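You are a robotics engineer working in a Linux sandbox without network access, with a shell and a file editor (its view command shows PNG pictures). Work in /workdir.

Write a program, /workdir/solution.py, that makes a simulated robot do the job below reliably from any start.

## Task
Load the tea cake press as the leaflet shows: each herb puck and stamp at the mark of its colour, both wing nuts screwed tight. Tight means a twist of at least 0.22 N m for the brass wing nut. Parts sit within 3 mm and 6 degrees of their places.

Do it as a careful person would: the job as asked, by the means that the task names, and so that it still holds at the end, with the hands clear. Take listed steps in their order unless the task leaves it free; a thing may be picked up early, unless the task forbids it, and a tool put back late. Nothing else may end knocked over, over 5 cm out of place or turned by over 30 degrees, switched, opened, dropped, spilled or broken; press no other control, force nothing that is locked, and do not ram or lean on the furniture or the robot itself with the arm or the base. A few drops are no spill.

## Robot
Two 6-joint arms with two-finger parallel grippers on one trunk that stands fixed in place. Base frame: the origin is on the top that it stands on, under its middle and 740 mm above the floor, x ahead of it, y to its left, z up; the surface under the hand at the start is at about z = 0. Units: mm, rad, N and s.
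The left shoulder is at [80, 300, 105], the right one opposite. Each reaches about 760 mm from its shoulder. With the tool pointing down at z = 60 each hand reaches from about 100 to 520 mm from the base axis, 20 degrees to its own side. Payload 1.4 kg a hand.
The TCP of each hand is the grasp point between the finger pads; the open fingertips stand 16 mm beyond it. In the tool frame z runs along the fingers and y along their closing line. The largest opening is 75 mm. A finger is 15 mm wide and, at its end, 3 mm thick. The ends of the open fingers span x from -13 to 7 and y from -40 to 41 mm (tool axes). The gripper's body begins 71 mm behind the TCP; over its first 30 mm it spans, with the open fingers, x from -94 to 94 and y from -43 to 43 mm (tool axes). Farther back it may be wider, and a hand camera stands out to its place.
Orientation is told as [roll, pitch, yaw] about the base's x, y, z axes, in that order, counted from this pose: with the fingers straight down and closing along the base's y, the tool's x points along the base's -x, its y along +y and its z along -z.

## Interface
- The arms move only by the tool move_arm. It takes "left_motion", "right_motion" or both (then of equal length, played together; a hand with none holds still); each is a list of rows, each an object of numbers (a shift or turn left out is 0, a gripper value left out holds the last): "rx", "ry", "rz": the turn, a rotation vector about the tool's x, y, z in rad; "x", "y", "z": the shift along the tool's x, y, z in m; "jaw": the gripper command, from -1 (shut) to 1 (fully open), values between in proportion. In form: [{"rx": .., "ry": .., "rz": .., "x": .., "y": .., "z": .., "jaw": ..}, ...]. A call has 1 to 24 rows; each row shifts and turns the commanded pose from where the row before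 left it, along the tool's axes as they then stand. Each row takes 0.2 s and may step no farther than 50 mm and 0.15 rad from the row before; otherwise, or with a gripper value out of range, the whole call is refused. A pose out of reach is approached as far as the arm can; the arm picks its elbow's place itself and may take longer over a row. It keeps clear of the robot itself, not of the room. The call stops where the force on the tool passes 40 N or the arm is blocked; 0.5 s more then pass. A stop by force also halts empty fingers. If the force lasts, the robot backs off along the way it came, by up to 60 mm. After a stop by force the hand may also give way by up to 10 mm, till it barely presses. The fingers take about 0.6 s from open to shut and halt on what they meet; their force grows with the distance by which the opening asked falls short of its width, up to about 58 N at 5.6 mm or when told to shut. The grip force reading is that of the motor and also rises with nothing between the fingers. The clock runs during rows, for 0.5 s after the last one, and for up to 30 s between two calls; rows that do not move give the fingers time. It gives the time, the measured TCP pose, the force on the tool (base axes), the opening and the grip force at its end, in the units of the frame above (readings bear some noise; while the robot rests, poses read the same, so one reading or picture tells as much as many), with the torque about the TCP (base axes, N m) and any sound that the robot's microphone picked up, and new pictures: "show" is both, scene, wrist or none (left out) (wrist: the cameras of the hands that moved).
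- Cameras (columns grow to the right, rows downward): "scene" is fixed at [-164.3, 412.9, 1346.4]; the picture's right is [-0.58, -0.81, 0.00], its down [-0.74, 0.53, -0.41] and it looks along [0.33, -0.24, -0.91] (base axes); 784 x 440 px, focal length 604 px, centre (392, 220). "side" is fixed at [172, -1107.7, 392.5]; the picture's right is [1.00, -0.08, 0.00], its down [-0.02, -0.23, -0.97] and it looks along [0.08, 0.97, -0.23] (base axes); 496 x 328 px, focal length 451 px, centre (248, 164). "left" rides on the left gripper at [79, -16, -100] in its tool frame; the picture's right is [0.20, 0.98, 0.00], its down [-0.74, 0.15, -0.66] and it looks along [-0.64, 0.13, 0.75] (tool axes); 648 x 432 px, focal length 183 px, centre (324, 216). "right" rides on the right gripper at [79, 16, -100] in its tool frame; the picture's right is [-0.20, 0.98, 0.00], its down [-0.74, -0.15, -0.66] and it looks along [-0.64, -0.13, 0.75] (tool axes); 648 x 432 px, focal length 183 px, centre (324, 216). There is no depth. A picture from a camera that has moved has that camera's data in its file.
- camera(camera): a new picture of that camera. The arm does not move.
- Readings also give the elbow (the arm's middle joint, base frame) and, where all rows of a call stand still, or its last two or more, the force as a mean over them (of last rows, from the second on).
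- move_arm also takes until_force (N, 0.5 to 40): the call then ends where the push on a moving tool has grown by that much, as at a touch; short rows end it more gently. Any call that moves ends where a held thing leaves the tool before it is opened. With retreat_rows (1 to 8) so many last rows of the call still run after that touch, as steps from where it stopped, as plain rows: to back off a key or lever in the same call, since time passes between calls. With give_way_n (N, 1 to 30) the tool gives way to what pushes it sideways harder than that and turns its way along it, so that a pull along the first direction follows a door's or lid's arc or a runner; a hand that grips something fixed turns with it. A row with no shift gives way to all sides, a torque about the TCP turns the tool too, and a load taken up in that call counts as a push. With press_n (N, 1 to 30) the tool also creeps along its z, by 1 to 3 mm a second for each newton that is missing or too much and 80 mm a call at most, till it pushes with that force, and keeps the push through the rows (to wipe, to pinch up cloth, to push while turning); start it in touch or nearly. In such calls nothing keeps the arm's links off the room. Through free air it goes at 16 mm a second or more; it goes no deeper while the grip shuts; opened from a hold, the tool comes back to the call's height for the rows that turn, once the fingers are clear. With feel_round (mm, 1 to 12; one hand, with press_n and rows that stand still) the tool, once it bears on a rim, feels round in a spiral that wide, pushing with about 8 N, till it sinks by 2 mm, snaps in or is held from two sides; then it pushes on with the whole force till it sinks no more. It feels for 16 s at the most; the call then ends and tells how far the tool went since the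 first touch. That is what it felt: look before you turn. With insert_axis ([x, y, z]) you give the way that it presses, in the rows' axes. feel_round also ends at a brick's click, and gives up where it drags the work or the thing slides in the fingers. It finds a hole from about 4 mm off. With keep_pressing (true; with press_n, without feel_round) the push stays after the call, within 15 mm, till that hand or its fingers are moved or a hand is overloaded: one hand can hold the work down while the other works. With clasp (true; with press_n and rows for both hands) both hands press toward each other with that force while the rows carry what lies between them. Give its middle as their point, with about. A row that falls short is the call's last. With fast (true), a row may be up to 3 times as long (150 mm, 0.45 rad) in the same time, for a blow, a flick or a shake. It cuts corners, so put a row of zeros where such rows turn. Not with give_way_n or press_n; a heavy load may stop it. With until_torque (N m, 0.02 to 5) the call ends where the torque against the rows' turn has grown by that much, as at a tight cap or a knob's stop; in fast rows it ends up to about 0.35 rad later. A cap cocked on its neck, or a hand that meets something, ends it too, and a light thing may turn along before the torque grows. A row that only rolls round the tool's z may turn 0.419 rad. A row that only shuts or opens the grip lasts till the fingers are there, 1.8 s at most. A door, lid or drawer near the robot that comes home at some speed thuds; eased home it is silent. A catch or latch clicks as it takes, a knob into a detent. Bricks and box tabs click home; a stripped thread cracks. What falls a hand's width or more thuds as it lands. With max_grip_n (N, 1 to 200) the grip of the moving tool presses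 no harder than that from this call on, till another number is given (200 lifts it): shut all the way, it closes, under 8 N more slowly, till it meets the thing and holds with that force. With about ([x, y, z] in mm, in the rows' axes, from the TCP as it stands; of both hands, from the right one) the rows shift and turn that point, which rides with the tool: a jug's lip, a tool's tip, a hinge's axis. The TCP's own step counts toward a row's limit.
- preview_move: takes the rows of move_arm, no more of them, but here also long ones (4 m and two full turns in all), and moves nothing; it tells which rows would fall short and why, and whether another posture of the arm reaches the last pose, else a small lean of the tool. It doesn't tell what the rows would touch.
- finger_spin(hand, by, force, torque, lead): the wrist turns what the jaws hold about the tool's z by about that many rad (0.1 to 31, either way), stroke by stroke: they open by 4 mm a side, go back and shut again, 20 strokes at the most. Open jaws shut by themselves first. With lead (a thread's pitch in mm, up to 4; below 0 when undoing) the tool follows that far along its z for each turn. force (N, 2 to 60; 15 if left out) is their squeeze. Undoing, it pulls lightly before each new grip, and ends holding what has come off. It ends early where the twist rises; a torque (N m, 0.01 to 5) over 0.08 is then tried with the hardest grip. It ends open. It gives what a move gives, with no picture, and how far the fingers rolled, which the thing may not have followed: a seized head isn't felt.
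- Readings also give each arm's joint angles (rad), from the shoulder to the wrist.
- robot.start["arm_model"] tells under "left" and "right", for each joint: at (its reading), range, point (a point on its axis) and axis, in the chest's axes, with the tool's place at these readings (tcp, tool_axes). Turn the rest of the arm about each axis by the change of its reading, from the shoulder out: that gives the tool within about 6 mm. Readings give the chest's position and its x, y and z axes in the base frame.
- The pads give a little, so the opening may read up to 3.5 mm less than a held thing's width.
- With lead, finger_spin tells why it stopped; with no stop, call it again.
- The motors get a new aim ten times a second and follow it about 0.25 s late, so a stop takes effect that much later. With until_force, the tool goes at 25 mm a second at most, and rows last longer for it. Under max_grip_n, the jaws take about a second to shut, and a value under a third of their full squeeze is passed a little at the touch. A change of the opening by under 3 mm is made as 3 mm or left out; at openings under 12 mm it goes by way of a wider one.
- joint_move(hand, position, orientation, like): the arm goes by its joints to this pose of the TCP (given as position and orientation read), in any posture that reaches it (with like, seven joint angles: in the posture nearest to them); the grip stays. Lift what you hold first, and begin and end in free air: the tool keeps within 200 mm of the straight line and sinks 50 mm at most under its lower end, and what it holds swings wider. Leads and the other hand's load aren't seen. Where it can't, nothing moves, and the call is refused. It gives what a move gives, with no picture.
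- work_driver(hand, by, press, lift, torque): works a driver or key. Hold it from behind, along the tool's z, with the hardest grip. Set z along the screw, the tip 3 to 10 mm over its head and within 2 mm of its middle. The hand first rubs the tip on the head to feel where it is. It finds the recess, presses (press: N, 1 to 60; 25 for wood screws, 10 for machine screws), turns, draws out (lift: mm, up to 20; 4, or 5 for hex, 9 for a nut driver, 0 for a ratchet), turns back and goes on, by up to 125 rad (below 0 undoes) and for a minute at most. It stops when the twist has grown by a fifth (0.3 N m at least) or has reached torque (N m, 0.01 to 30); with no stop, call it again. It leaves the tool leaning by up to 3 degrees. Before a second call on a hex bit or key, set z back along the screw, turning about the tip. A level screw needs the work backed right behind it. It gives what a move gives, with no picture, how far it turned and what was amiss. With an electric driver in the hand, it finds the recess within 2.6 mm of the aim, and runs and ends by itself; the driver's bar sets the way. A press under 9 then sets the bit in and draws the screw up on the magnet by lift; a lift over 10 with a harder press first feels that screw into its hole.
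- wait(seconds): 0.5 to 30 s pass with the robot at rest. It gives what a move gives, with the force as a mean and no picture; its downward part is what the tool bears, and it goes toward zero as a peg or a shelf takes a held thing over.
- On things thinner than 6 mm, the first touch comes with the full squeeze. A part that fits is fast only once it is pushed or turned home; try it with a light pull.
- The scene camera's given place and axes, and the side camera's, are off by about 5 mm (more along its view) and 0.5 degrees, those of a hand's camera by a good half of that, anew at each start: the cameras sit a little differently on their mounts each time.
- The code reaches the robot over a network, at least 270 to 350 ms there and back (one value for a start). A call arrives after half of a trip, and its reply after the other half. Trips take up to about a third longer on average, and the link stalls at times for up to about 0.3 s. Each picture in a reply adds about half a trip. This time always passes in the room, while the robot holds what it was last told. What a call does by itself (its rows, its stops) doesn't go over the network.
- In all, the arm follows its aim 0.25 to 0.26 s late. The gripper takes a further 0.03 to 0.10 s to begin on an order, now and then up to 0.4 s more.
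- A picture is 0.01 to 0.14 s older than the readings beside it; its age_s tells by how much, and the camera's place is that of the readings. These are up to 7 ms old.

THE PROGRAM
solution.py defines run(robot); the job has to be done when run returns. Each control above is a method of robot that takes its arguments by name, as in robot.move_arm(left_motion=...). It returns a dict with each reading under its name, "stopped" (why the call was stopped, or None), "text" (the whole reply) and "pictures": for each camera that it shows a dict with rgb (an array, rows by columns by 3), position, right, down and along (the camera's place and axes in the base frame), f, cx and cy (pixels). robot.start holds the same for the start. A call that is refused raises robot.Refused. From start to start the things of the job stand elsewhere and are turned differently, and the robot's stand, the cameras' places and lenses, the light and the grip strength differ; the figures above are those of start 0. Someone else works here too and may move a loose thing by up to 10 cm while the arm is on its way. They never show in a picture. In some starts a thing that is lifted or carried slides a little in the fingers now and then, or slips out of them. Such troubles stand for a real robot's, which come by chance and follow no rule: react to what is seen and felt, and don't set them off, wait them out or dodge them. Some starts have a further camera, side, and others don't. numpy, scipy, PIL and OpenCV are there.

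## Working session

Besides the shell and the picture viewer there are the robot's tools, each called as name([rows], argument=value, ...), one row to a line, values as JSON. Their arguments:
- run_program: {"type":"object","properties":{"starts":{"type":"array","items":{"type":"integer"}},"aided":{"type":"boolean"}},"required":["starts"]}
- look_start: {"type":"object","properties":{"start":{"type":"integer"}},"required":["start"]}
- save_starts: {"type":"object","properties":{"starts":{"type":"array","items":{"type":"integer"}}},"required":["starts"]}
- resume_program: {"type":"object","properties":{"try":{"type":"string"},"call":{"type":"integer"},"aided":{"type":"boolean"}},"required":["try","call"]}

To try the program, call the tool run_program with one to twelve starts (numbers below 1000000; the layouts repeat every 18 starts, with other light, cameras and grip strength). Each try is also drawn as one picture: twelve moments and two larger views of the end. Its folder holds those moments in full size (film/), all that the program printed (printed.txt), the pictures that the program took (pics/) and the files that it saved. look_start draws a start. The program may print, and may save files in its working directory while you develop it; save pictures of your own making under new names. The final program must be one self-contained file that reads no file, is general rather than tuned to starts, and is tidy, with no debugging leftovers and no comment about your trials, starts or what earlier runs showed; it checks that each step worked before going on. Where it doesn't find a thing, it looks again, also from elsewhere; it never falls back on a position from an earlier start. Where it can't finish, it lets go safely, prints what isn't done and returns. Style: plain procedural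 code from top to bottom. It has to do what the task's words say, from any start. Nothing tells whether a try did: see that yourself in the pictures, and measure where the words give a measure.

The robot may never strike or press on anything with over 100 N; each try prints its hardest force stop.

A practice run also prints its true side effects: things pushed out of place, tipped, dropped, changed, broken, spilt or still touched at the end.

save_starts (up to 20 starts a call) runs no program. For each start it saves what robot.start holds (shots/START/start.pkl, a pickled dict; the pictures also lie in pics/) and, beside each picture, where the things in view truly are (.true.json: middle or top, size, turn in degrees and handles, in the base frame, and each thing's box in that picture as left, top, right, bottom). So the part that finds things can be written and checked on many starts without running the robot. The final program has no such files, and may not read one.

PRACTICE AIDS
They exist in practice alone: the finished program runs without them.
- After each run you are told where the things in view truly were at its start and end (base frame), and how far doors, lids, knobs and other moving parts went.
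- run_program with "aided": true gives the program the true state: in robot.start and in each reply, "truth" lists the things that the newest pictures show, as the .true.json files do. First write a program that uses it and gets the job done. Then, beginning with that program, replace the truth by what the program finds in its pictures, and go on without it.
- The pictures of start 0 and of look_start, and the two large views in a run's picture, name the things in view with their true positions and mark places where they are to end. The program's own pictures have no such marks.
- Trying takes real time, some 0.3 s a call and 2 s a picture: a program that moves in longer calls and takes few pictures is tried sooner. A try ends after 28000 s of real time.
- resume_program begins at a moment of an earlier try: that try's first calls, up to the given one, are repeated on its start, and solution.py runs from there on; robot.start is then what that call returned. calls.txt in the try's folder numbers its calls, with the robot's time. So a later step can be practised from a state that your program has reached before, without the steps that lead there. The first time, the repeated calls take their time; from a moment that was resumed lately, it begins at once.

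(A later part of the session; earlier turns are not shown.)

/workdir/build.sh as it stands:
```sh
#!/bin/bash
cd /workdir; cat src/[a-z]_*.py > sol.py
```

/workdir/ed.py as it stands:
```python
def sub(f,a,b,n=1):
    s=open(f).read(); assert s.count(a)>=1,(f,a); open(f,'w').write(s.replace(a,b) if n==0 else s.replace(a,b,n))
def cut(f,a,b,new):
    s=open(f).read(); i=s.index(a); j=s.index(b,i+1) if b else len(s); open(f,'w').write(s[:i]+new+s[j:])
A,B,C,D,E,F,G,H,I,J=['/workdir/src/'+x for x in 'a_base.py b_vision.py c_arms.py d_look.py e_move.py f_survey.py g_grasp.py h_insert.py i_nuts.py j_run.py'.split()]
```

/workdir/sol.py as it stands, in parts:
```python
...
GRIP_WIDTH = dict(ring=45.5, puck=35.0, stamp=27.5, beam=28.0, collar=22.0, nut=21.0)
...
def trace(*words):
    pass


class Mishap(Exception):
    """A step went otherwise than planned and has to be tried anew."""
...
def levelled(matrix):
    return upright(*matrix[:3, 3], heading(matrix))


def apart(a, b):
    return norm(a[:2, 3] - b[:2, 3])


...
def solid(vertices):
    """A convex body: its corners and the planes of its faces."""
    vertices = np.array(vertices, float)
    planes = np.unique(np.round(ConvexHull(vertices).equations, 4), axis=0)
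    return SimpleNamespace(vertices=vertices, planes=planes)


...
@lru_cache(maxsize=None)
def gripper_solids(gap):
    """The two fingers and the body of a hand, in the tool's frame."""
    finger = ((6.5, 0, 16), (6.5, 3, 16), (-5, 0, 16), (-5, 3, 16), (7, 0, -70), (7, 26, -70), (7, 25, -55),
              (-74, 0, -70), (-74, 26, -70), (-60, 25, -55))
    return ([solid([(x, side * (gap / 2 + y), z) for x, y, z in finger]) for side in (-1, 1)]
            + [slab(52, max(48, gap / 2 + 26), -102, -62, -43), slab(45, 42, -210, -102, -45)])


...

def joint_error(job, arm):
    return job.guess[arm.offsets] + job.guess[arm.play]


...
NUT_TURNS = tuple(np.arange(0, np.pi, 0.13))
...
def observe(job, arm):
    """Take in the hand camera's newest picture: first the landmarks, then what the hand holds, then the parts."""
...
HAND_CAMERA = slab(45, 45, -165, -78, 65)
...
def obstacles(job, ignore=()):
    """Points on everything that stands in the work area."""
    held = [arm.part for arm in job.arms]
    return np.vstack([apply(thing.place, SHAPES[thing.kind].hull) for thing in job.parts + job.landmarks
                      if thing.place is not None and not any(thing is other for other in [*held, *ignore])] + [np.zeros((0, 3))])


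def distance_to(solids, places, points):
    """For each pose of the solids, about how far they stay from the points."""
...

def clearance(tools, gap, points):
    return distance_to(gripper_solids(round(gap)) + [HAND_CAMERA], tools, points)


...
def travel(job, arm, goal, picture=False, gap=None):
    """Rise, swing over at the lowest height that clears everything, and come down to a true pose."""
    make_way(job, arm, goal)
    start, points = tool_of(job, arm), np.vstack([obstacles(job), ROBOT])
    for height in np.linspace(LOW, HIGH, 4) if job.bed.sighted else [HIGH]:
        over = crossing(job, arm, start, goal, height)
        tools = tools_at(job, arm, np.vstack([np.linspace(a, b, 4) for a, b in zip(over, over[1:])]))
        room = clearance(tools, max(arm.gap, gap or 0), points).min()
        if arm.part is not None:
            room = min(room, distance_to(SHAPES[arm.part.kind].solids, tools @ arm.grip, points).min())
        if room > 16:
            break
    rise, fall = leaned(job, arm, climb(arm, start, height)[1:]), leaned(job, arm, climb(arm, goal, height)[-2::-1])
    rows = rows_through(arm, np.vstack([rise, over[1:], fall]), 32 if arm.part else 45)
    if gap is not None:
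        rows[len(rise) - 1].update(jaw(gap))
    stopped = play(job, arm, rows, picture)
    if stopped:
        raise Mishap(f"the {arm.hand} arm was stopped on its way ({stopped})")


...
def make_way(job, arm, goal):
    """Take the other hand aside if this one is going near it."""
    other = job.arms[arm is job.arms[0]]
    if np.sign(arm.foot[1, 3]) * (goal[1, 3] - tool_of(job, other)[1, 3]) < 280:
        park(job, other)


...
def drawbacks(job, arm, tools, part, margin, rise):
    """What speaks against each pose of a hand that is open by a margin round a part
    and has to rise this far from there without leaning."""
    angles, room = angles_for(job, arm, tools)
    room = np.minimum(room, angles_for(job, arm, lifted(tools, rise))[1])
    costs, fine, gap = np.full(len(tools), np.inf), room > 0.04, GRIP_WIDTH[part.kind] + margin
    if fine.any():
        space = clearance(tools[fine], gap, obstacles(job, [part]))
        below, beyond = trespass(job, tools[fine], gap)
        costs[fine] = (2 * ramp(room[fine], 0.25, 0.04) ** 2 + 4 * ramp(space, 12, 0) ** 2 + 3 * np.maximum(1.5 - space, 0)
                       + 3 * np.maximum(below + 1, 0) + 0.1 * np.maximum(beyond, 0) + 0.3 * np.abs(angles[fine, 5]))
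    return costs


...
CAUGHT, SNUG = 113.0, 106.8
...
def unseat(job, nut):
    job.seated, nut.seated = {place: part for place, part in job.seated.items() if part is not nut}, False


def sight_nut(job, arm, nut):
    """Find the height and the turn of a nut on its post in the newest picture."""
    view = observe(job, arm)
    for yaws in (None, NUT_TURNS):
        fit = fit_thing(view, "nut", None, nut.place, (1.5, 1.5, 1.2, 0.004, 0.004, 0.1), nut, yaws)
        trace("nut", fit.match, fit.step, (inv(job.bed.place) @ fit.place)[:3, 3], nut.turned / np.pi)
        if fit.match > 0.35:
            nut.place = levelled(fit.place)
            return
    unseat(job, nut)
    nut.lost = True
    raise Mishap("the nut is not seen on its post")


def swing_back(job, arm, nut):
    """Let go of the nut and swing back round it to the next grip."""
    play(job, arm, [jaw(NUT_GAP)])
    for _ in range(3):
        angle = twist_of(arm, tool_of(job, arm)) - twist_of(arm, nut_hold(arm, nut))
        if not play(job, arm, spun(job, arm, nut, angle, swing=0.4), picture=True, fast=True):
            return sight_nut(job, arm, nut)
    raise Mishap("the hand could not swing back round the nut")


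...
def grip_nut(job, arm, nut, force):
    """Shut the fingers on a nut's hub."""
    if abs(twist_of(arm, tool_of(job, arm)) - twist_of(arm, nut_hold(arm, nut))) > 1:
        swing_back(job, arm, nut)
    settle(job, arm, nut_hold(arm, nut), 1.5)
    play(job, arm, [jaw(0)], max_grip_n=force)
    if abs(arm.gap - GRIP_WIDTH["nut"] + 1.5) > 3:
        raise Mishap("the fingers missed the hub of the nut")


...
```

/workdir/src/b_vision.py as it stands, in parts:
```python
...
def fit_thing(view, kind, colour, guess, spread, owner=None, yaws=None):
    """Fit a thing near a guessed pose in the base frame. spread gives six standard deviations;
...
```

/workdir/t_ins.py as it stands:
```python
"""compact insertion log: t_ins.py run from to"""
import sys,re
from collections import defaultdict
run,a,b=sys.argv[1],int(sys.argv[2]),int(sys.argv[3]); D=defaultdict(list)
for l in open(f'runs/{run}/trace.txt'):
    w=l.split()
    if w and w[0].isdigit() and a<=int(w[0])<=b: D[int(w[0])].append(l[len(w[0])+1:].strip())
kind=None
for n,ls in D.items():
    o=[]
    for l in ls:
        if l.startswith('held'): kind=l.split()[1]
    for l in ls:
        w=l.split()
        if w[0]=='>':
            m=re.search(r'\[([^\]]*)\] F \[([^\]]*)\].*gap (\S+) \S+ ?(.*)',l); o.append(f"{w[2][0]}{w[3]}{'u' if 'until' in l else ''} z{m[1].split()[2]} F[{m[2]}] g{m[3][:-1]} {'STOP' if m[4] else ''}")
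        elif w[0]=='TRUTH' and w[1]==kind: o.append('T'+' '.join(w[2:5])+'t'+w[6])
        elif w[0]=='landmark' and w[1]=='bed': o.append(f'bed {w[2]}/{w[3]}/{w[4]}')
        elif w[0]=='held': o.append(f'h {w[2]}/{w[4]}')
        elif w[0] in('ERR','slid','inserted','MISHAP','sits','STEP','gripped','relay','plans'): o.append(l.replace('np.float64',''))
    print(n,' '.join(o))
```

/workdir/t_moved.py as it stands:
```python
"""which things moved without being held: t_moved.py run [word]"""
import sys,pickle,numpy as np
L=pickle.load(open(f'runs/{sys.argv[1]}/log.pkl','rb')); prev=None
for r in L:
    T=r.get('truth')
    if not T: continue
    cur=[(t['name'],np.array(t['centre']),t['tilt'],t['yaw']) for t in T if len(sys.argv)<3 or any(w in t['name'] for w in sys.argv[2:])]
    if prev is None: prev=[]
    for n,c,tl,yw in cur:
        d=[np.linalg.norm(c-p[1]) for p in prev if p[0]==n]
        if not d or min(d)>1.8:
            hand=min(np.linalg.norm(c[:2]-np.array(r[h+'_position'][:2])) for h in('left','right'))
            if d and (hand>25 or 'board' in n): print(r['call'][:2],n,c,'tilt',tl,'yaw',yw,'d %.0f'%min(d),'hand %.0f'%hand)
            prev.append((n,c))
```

View /workdir/v/a.png

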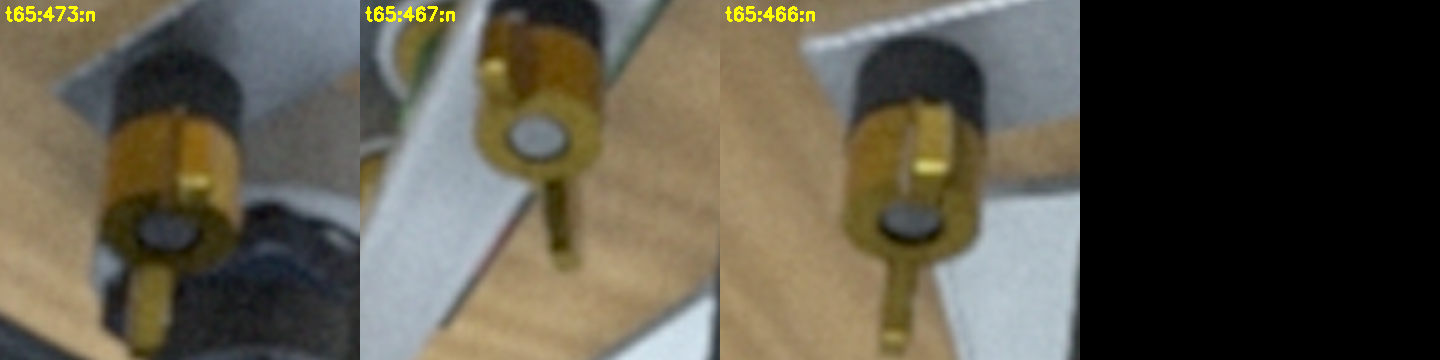

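```bash
cd /workdir; awk '$1>=160 && $1<=200' runs/026_start44/trace.txt | grep -v "preview\|candidate\|part nut" | cut -c1-150; python t_moved.py 026_start44 collar | tail -8
```

```text
160 > move_arm left 1  [163.0 -214.4 176.3] F [0.4 -7.9 1.8] Mz -0.01 gap 39.50 0.10 
160 plans 5.55
161 > move_arm left 24  [137.6 -168.3 173.9] F [1.4 -7.3 4.2] Mz -0.01 gap 39.50 0.00 
162 > move_arm left 22  [151.4 -231.4 66.0] F [0.3 -1.6 1.2] Mz -0.03 gap 39.50 0.00 
162 landmark board 0.92 0.59 4.22 [-2.1 3.4 3.6 | 0.0 0.5 -0.0]
162 part collar None 0.88 1.00 1.00 [1.4 2.0 0.2 | 0.0 -0.1 -0.0]
163 > move_arm left 2  [148.7 -231.8 47.0] F [-2.3 5.2 -0.6] Mz 0.00 gap 39.50 0.00 
163 landmark board 0.99 0.52 0.74 [-0.3 0.2 0.3 | -0.0 0.0 0.1]
163 part collar None 0.88 1.00 1.00 [-0.1 0.1 0.2 | 0.2 -0.2 0.2]
164 > move_arm left 1  [149.7 -231.9 36.1] F [0.0 -0.1 0.9] Mz 0.02 gap 39.50 0.10 
165 > move_arm left 1  [149.7 -231.9 35.9] F [0.0 0.3 0.8] Mz 0.00 gap 39.50 0.10  left hand out of reach, approached as far as the arm can: row 1 (ro
166 > move_arm left 1 {'max_grip_n': 50} [150.6 -232.1 35.1] F [-2.4 8.7 -0.2] Mz 0.04 gap 20.50 46.50 
166 gripped collar 20.50 [-0.4 -1.2 -2.5 | -0.0 0.1 -0.3]
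167 > move_arm left 2  [151.6 -231.5 55.0] F [-2.3 4.2 -0.4] Mz -0.01 gap 20.50 45.80 
169 > move_arm left 23  [127.8 122.3 153.1] F [-0.4 -0.3 0.2] Mz -0.01 gap 20.50 46.50 
169 TRUTH collar [-101.6 0.1 133.0] tilt 1 yaw 4.00
169 landmark bed 0.78 0.59 3.29 [-0.2 -1.7 -0.4 | -0.3 0.2 -0.1]
169 held collar 0.61 1.00 0.57 [1.3 -0.0 0.4 | -0.0 -0.2 0.0]
169 ERR [1.3 -0.5 40.2 | -0.4 -0.4 0.0]
170 > move_arm left 2  [126.7 122.1 143.9] F [2.1 0.0 1.3] Mz -0.04 gap 20.50 46.20 
170 TRUTH collar [-102.9 0.6 124.0] tilt 1 yaw 4.00
170 landmark bed 0.78 0.60 2.01 [0.2 -0.6 0.1 | -0.0 0.1 -0.1]
170 held collar 0.60 1.00 0.57 [1.3 -0.1 0.4 | -0.0 0.1 0.0]
170 ERR [0.9 0.7 30.8 | 0.1 -0.2 0.0]
171 > move_arm left 2  [126.4 121.9 143.7] F [1.0 -0.8 0.7] Mz 0.06 gap 20.50 46.10 
171 TRUTH collar [-103.4 -0.8 123.0] tilt 1 yaw 4.00
171 landmark bed 0.78 0.60 2.54 [0.6 0.5 0.1 | 0.1 -0.0 0.2]
171 held collar 0.59 1.00 0.57 [1.3 -0.0 0.4 | 0.0 0.2 -0.0]
171 ERR [0.2 1.4 30.6 | 0.2 0.2 -0.1]
172 > move_arm left 2  [126.3 121.1 142.8] F [1.4 0.8 0.9] Mz 0.02 gap 20.50 46.30 
172 TRUTH collar [-102.5 -0.3 123.0] tilt 1 yaw 4.00
172 landmark bed 0.78 0.60 3.78 [-0.7 -0.9 -0.1 | -0.0 0.1 -0.2]
172 held collar 0.57 1.00 0.57 [1.2 -0.1 0.5 | -0.1 0.2 0.0]
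172 ERR [-0.1 0.3 29.8 | -0.3 0.2 0.0]
173 > move_arm left 5 {'until_force': 12} [127.8 121.2 112.3] F [0.7 -1.5 0.4] Mz -0.01 gap 20.50 46.50 
173 TRUTH collar [-102.5 -0.3 92.0] tilt 1 yaw 4.00
173 landmark bed 0.74 0.45 5.88 [1.4 0.9 0.3 | 0.1 -0.2 0.2]
173 held collar 0.00 1.00 0.00 [0.0 0.0 0.0 | 0.0 0.0 0.0]
173 ERR [0.5 -0.4 -0.5 | -0.2 0.3 -0.1]
173 inserted 0.61 -0.54 [0.0 0.0 0.0]
174 > move_arm left 1  [128.2 121.2 112.0] F [-1.0 0.2 0.4] Mz 0.04 gap 28.90 0.10 
174 TRUTH collar [-102.5 -0.3 92.0] tilt 0 yaw 4.00
175 > move_arm left 3  [129.6 120.3 151.1] F [-1.0 0.8 -1.5] Mz 0.00 gap 28.90 0.10 
175 landmark bed 0.76 0.64 3.86 [0.0 -0.7 0.1 | -0.2 0.2 -0.0]
175 sits collar 0.58 0.50 [0.4 0.6 -1.2 | 0.0 0.0 0.0]
175 STEP placing collar 2 388.40
176 plans 3.04
177 > move_arm right 10  [248.7 -361.0 62.8] F [0.8 0.6 1.6] Mz 0.00 gap 40.30 0.10 
177 landmark board 0.95 0.43 3.74 [-2.4 -2.0 1.3 | -0.2 0.2 0.2]
177 part collar None 0.73 1.00 1.00 [3.1 -0.8 -1.4 | -0.2 0.8 -1.8]
178 > move_arm right 2  [256.8 -364.7 40.7] F [0.4 -0.6 1.3] Mz 0.00 gap 40.30 0.00 
178 landmark board 0.99 0.37 0.14 [0.1 0.2 -0.1 | 0.0 0.0 0.1]
178 part collar None 0.64 1.00 1.00 [0.3 -0.2 -0.0 | -0.3 -0.5 -0.9]
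179 > move_arm right 2  [257.9 -365.4 27.6] F [-0.5 0.5 0.9] Mz -0.02 gap 40.30 0.00 
180 > move_arm right 1  [257.6 -365.6 27.2] F [1.2 2.6 12.6] Mz -0.04 gap 40.30 0.10 
181 > move_arm right 1  [257.4 -365.2 24.4] F [0.1 0.0 5.7] Mz 0.03 gap 40.30 0.10 
182 > move_arm right 1  [257.6 -365.5 24.7] F [-0.2 -0.2 1.0] Mz 0.00 gap 40.30 0.20 
183 > move_arm right 1 {'max_grip_n': 50} [257.1 -367.8 25.2] F [-0.2 -1.7 4.0] Mz 0.40 gap 27.40 46.30 
183 gripped collar 27.40 [-1.1 -2.7 0.6 | 0.5 -0.2 -2.3]
184 > move_arm right 1  [257.5 -365.7 24.5] F [-1.9 0.0 0.3] Mz -0.01 gap 39.50 0.00 
184 MISHAP the fingers missed the collar
185 > move_arm left 1  [130.8 118.7 169.3] F [1.1 -0.2 0.6] Mz 0.02 gap 28.90 0.10 
186 > move_arm right 2  [257.2 -366.3 85.1] F [0.0 0.8 -2.0] Mz -0.01 gap 39.50 0.00 
187 > move_arm right 6  [228.5 -365.3 170.6] F [-1.2 0.1 -1.4] Mz 0.00 gap 74.90 0.00 
187 landmark board 0.96 0.63 3.05 [0.7 -4.0 0.5 | -0.4 -0.0 0.2]
188 plans 2.27
189 > move_arm right 10  [254.7 -361.6 60.3] F [0.4 -1.1 1.1] Mz 0.00 gap 39.90 0.10 
189 landmark board 0.99 0.50 2.61 [-0.5 -1.3 -1.0 | 0.0 0.1 0.2]
189 part collar None 0.72 1.00 1.00 [0.9 -0.1 -0.7 | 0.3 0.3 0.9]
190 > move_arm right 2  [256.4 -363.6 42.3] F [0.1 0.0 1.3] Mz 0.01 gap 39.90 0.20 
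190 landmark board 0.98 0.45 1.00 [-0.4 -0.4 -0.2 | 0.1 0.0 -0.0]
190 part collar None 0.65 1.00 1.00 [-0.4 -0.0 0.1 | 0.1 0.7 -0.4]
191 > move_arm right 2  [255.4 -366.8 25.4] F [0.7 -0.1 0.4] Mz 0.02 gap 39.90 0.00 
192 > move_arm right 1  [255.7 -364.9 25.4] F [1.1 -1.2 -0.2] Mz 0.03 gap 39.90 0.00 
193 > move_arm right 1 {'max_grip_n': 50} [255.7 -366.4 25.4] F [1.4 -1.0 0.2] Mz 0.15 gap 25.10 47.60 
193 gripped collar 25.10 [0.2 -1.4 0.4 | 0.3 -0.1 -1.1]
194 > move_arm right 1  [256.0 -365.5 25.6] F [1.5 -0.6 1.1] Mz 0.05 gap 39.90 0.00 
194 MISHAP the fingers missed the collar
195 > move_arm right 3  [254.9 -365.5 84.5] F [1.1 0.0 -0.7] Mz 0.00 gap 39.90 0.00 
196 > move_arm right 9  [228.3 -364.6 172.8] F [-1.6 1.2 -1.0] Mz 0.03 gap 74.90 0.00 
196 landmark board 0.96 0.63 0.98 [0.6 -0.9 0.7 | -0.2 0.0 -0.1]
197 plans 2.35
198 > move_arm right 10  [253.8 -363.7 63.6] F [-0.5 -1.1 1.1] Mz -0.01 gap 40.30 0.00 
198 landmark board 0.98 0.39 5.02 [0.2 -0.1 -1.8 | -0.1 0.2 0.2]
198 part collar None 0.71 1.00 1.00 [0.4 -0.9 -0.6 | 0.8 0.8 -0.5]
199 > move_arm right 2  [254.7 -363.0 41.1] F [0.2 0.1 1.2] Mz -0.04 gap 40.30 0.10 
199 landmark board 0.95 0.37 1.50 [0.2 -0.1 -0.6 | -0.0 0.1 0.0]
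199 part collar None 0.65 1.00 1.00 [0.1 -0.2 0.1 | 0.3 0.3 -0.6]
200 > move_arm right 2  [256.7 -362.2 26.4] F [1.3 0.3 13.0] Mz -0.03 gap 40.30 0.10 
(0, 'start') black collar [ 278. -356.   15.] tilt 0 yaw 4.0 d 176 hand 134
(127, 'move_arm') black collar [ 153. -225.   15.] tilt 0 yaw -10.0 d 17 hand 144
(127, 'move_arm') black collar [ 260. -365.   15.] tilt 0 yaw 4.0 d 20 hand 118
```

```bash
cd /workdir; python - <<'E'
from ed import *
sub(A,'''def gripper_solids(gap):
    """The two fingers and the body of a hand, in the tool's frame."""
''','''def gripper_solids(gap, travel=0):
    """The two fingers and the body of a hand, in the tool's frame; with travel, all that the fingers sweep as they shut so far."""
''')
sub(A,"return ([solid([(x, side * (gap / 2 + y), z) for x, y, z in finger]) for side in (-1, 1)]",
 "return ([solid([(x, side * (each / 2 + y), z) for x, y, z in finger for each in (gap, gap - travel)]) for side in (-1, 1)]")
sub(E,'''def clearance(tools, gap, points):
    return distance_to(gripper_solids(round(gap)) + [HAND_CAMERA], tools, points)''','''def clearance(tools, points, gap, travel=0):
    return distance_to(gripper_solids(round(gap), travel) + [HAND_CAMERA], tools, points)''')
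sub(E,"clearance(tools, max(arm.gap, gap or 0), points)","clearance(tools, points, max(arm.gap, gap or 0))")
sub(G,"clearance(tools[fine], gap, obstacles(job, [part]))","clearance(tools[fine], obstacles(job, [part]), gap, margin)")
sub(G,'''    costs, fine, gap = np.full(len(tools), np.inf), room > 0.04, GRIP_WIDTH[part.kind] + margin
''','''    fine = (room > 0.04) & (apart(tools[0], other_arm(job, arm).foot) > 200)
    costs, gap = np.full(len(tools), np.inf), GRIP_WIDTH[part.kind] + margin
''')
sub(E,"    other = job.arms[arm is job.arms[0]]\n","    other = other_arm(job, arm)\n")
sub(C,"def joint_error","def other_arm(job, arm):\n    return job.arms[arm is job.arms[0]]\n\n\ndef joint_error")
cut(I,"def sight_nut","def swing_back",'''def sight_nut(job, arm, nut):
    """Find the height and the turn of a nut on its post in the newest picture.
    One that is well down its thread is there even if it shows badly."""
    view, fits = observe(job, arm), []
    for yaws in (None, NUT_TURNS):
        fits.append(fit_thing(view, "nut", None, nut.place, (1.5, 1.5, 1.2, 0.004, 0.004, 0.1), nut, yaws))
        trace("nut", fits[-1].match, fits[-1].step, (inv(job.bed.place) @ fits[-1].place)[:3, 3], nut.turned / np.pi)
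        if fits[-1].match > 0.35:
            break
    fit = max(fits, key=lambda fit: fit.match + 0.05 * (fit is fits[0]))
    if fit.match > 0.17:
        nut.place = levelled(fit.place)
    elif nut.place[2, 3] > CAUGHT - 2:
        lose_nut(job, nut)


''')
sub(I,'''def sight_nut''','''def lose_nut(job, nut):
    unseat(job, nut)
    nut.lost = True
    raise Mishap("the nut is not on its post")


def sight_nut''')
sub(I,'''    if abs(arm.gap - GRIP_WIDTH["nut"] + 1.5) > 3:
''','''    if arm.gap < 12 and nut.place[2, 3] > CAUGHT - 2:
        lose_nut(job, nut)
    if abs(arm.gap - GRIP_WIDTH["nut"] + 1.5) > 3:
''')
E
./build.sh; python t_ins.py 026_start65 290 345 | cut -c1-170 | grep -v "^[0-9]* $" | head -40; grep -c preview runs/026_start65/calls.txt; python t_moved.py 026_start65 | grep -v "(0,"
```

```text
326 relay [254.0 -36.0 8.0] 8.09
327 r10 z67.4 F[0.5 -0.3 1.8] g39.2 
328 r2 z43.5 F[1.3 1.5 0.3] g39.2 
329 r1 z29.2 F[0.7 -0.9 1.3] g39.2 
330 r1 z28.8 F[-2.4 -1.1 -0.9] g39.2 
331 r1 z28.9 F[0.8 0.2 -0.1] g19.9  gripped nut 19.90 [-0.1 0.3 0.5 | -0.2 -0.0 0.2]
332 r2 z47.5 F[-1.6 1.0 -1.6] g19.9 
333 r20 z51.8 F[0.1 0.0 0.8] g19.9  bed 0.63/0.25/14.76 h 0.35/0.72 slid nut 0.39 [2.8 -0.0 1.8 | -0.0 -6.3 0.1]
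334 r3u z37.6 F[1.3 -0.8 7.2] g19.9 
335 r1 z38.0 F[-0.2 -0.1 0.8] g32.9 
336 r2 z62.1 F[-0.8 -2.5 -0.9] g32.9 
337 r21 z170.0 F[1.0 -1.2 0.8] g32.9 
338 l24 z78.4 F[1.4 -2.2 1.5] g38.8  bed 0.68/0.26/12.39
339 l2 z53.0 F[0.9 -0.4 0.5] g38.8  bed 0.66/0.25/9.72
340 l2 z29.2 F[-0.1 -0.7 2.3] g38.8 
341 l1 z27.9 F[-0.6 0.2 -0.4] g38.8 
342 l1 z27.5 F[-0.7 2.2 0.4] g19.9  gripped nut 19.90 [-0.2 -0.2 1.4 | 0.1 0.3 0.3]
343 l2 z47.3 F[0.7 0.9 -1.3] g19.9 
345 l17 z151.3 F[-0.5 0.4 0.3] g19.9  T[102.1 -5.2 131.0]t1 bed 0.70/0.51/12.94 h 0.19/0.68 slid nut 0.20 [-0.2 -0.1 0.3 | 0.1 -1.3 -0.8] ERR [-1.9 -0.2 25.3 | 0.3 0.8 0.
91
(414, 'move_arm') black collar [273. 101. 101.] tilt 1 yaw 18.0 d 3 hand 205
```

```bash
cd /workdir; python t_ins.py 026_start65 345 362 | cut -c1-230; python t_crop.py 026_start65:346 026_start65:346:n 026_start65:339 026_start65:339:n
```

```text
345 l17 z151.3 F[-0.5 0.4 0.3] g19.9  T[102.1 -5.2 131.0]t1 bed 0.70/0.51/12.94 h 0.19/0.68 slid nut 0.20 [-0.2 -0.1 0.3 | 0.1 -1.3 -0.8] ERR [-1.9 -0.2 25.3 | 0.3 0.8 0.0]
346 l2 z141.9 F[-0.8 -1.2 0.1] g19.9  T[102.1 -3.2 122.0]t1 bed 0.69/0.52/4.75 h 0.20/0.68 slid nut 0.18 [0.4 0.1 -0.5 | 0.0 6.9 0.3] ERR [-0.1 -0.3 16.0 | 0.1 0.0 0.0]
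347 l3u z134.0 F[1.3 0.5 -1.7] g19.9  T[102.0 -1.2 115.0]t0 bed 0.68/0.51/2.09 h 0.26/0.68 slid nut 0.25 [0.1 0.1 -0.2 | -0.1 1.0 -0.0] ERR [2.4 -0.1 7.8 | -0.0 0.1 -0.1] inserted 2.43 -0.73 [0.0 0.0 0.0]
348 l1 z133.7 F[2.5 -2.0 8.8] g19.9  T[102.0 -1.2 114.0]t0
349 l13u z133.0 F[0.4 0.3 4.2] g19.9  T[102.0 -1.2 114.0]t0
350 l1 z133.2 F[0.7 0.4 -0.8] g59.8  T[102.0 -1.2 114.0]t0
351 l10 z132.8 F[0.2 -0.1 -0.3] g59.8  T[102.0 -1.2 114.0]t0 bed 0.65/0.36/3.16
352 l1 z135.0 F[-0.3 0.6 -0.7] g59.8  T[102.0 -1.2 114.0]t0
353 l1 z134.9 F[-0.4 -0.3 0.3] g19.9  T[102.0 -1.2 114.0]t0
354 l1 z134.8 F[0.3 -2.4 6.1] g19.9  T[102.0 -1.2 114.0]t0
355 l12u z133.5 F[-0.5 -1.4 3.7] g19.9  T[102.0 -1.2 113.0]t0
356 l1 z133.6 F[0.0 1.0 -0.2] g60.2  T[102.0 -1.2 113.0]t0
357 l10 z132.9 F[-0.6 -2.4 1.2] g60.2  T[102.0 -1.2 113.0]t0 bed 0.67/0.40/1.05
358 l1 z133.5 F[0.4 1.0 -0.6] g60.2  T[102.0 -1.2 113.0]t0
359 l1 z133.3 F[-0.6 1.3 -0.5] g19.9  T[102.0 -1.2 113.0]t0
360 l12u z133.1 F[-0.5 -0.2 0.1] g19.9  T[102.0 -1.2 113.0]t0
361 l1 z133.9 F[-0.2 0.2 -1.5] g60.2  T[102.0 -1.2 113.0]t0
362 l10 z133.2 F[0.5 1.6 0.2] g60.2  T[102.0 -1.2 113.0]t0 bed 0.70/0.37/0.19
```

View /workdir/v/a.png

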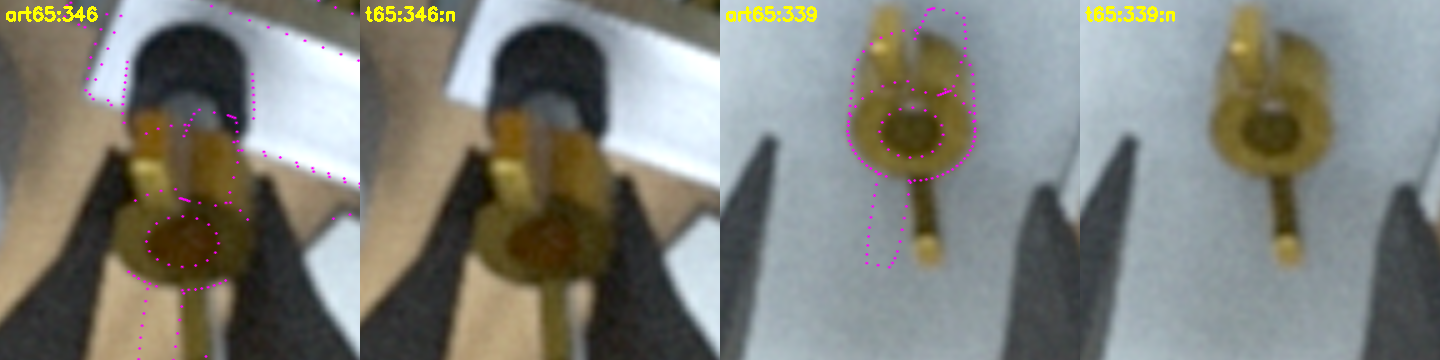

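```bash
cd /workdir && ls && wc -l src/*.py && cat build.sh final.sh ed.py dev_solution.py
```

```text
__pycache__
bed0.py
bed1.py
build.sh
cal1.py
dev.py
dev_solution.py
devrun.py
e1.py
e2.py
e3.py
ed.py
final.sh
fing.py
fit0.py
geo1.py
geo2.py
geo3.py
geo4.py
io_.py
kin.py
mont.py
pics
resume.txt
runs
shots
sol.py
solution.py
src
start0
t_att.py
t_beam.py
t_bedfit.py
t_bias.py
t_carry.py
t_crop.py
t_det.py
t_disc.py
t_disc2.py
t_first.py
t_held.py
t_hole.py
t_ins.py
t_lay.py
t_log.py
t_log2.py
t_log3.py
t_model.py
t_moved.py
t_nut.py
t_nut2.py
t_pickz.py
t_plan.py
t_probe.py
t_reach.py
t_view.py
t_x.py
tr.py
tr.sh
v
  241 src/a_base.py
  264 src/b_vision.py
  189 src/c_arms.py
  194 src/d_look.py
  187 src/e_move.py
   55 src/f_survey.py
  197 src/g_grasp.py
  158 src/h_insert.py
  170 src/i_nuts.py
   75 src/j_run.py
 1730 total
#!/bin/bash
cd /workdir; cat src/[a-z]_*.py > sol.py
#!/bin/bash
cd /workdir; ./build.sh
python - <<'P'
import re
s=open('sol.py').read()
s=s.replace('def trace(*words):\n    pass\n\n\n','')
s=re.sub(r'\n *if fit\.quality > 0\.2:\n *trace\(.*','',s)
s=re.sub(r'\n *trace\(.*','',s)
assert 'trace' not in s
compile(s,'s','exec'); open('solution.py','w').write(s)
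P
def sub(f,a,b,n=1):
    s=open(f).read(); assert s.count(a)>=1,(f,a); open(f,'w').write(s.replace(a,b) if n==0 else s.replace(a,b,n))
def cut(f,a,b,new):
    s=open(f).read(); i=s.index(a); j=s.index(b,i+1) if b else len(s); open(f,'w').write(s[:i]+new+s[j:])
A,B,C,D,E,F,G,H,I,J=['/workdir/src/'+x for x in 'a_base.py b_vision.py c_arms.py d_look.py e_move.py f_survey.py g_grasp.py h_insert.py i_nuts.py j_run.py'.split()]
import sys
sys.path.insert(0,'/workdir')
import devrun,sol
def run(robot): devrun.main(robot,sol.do_job)
```

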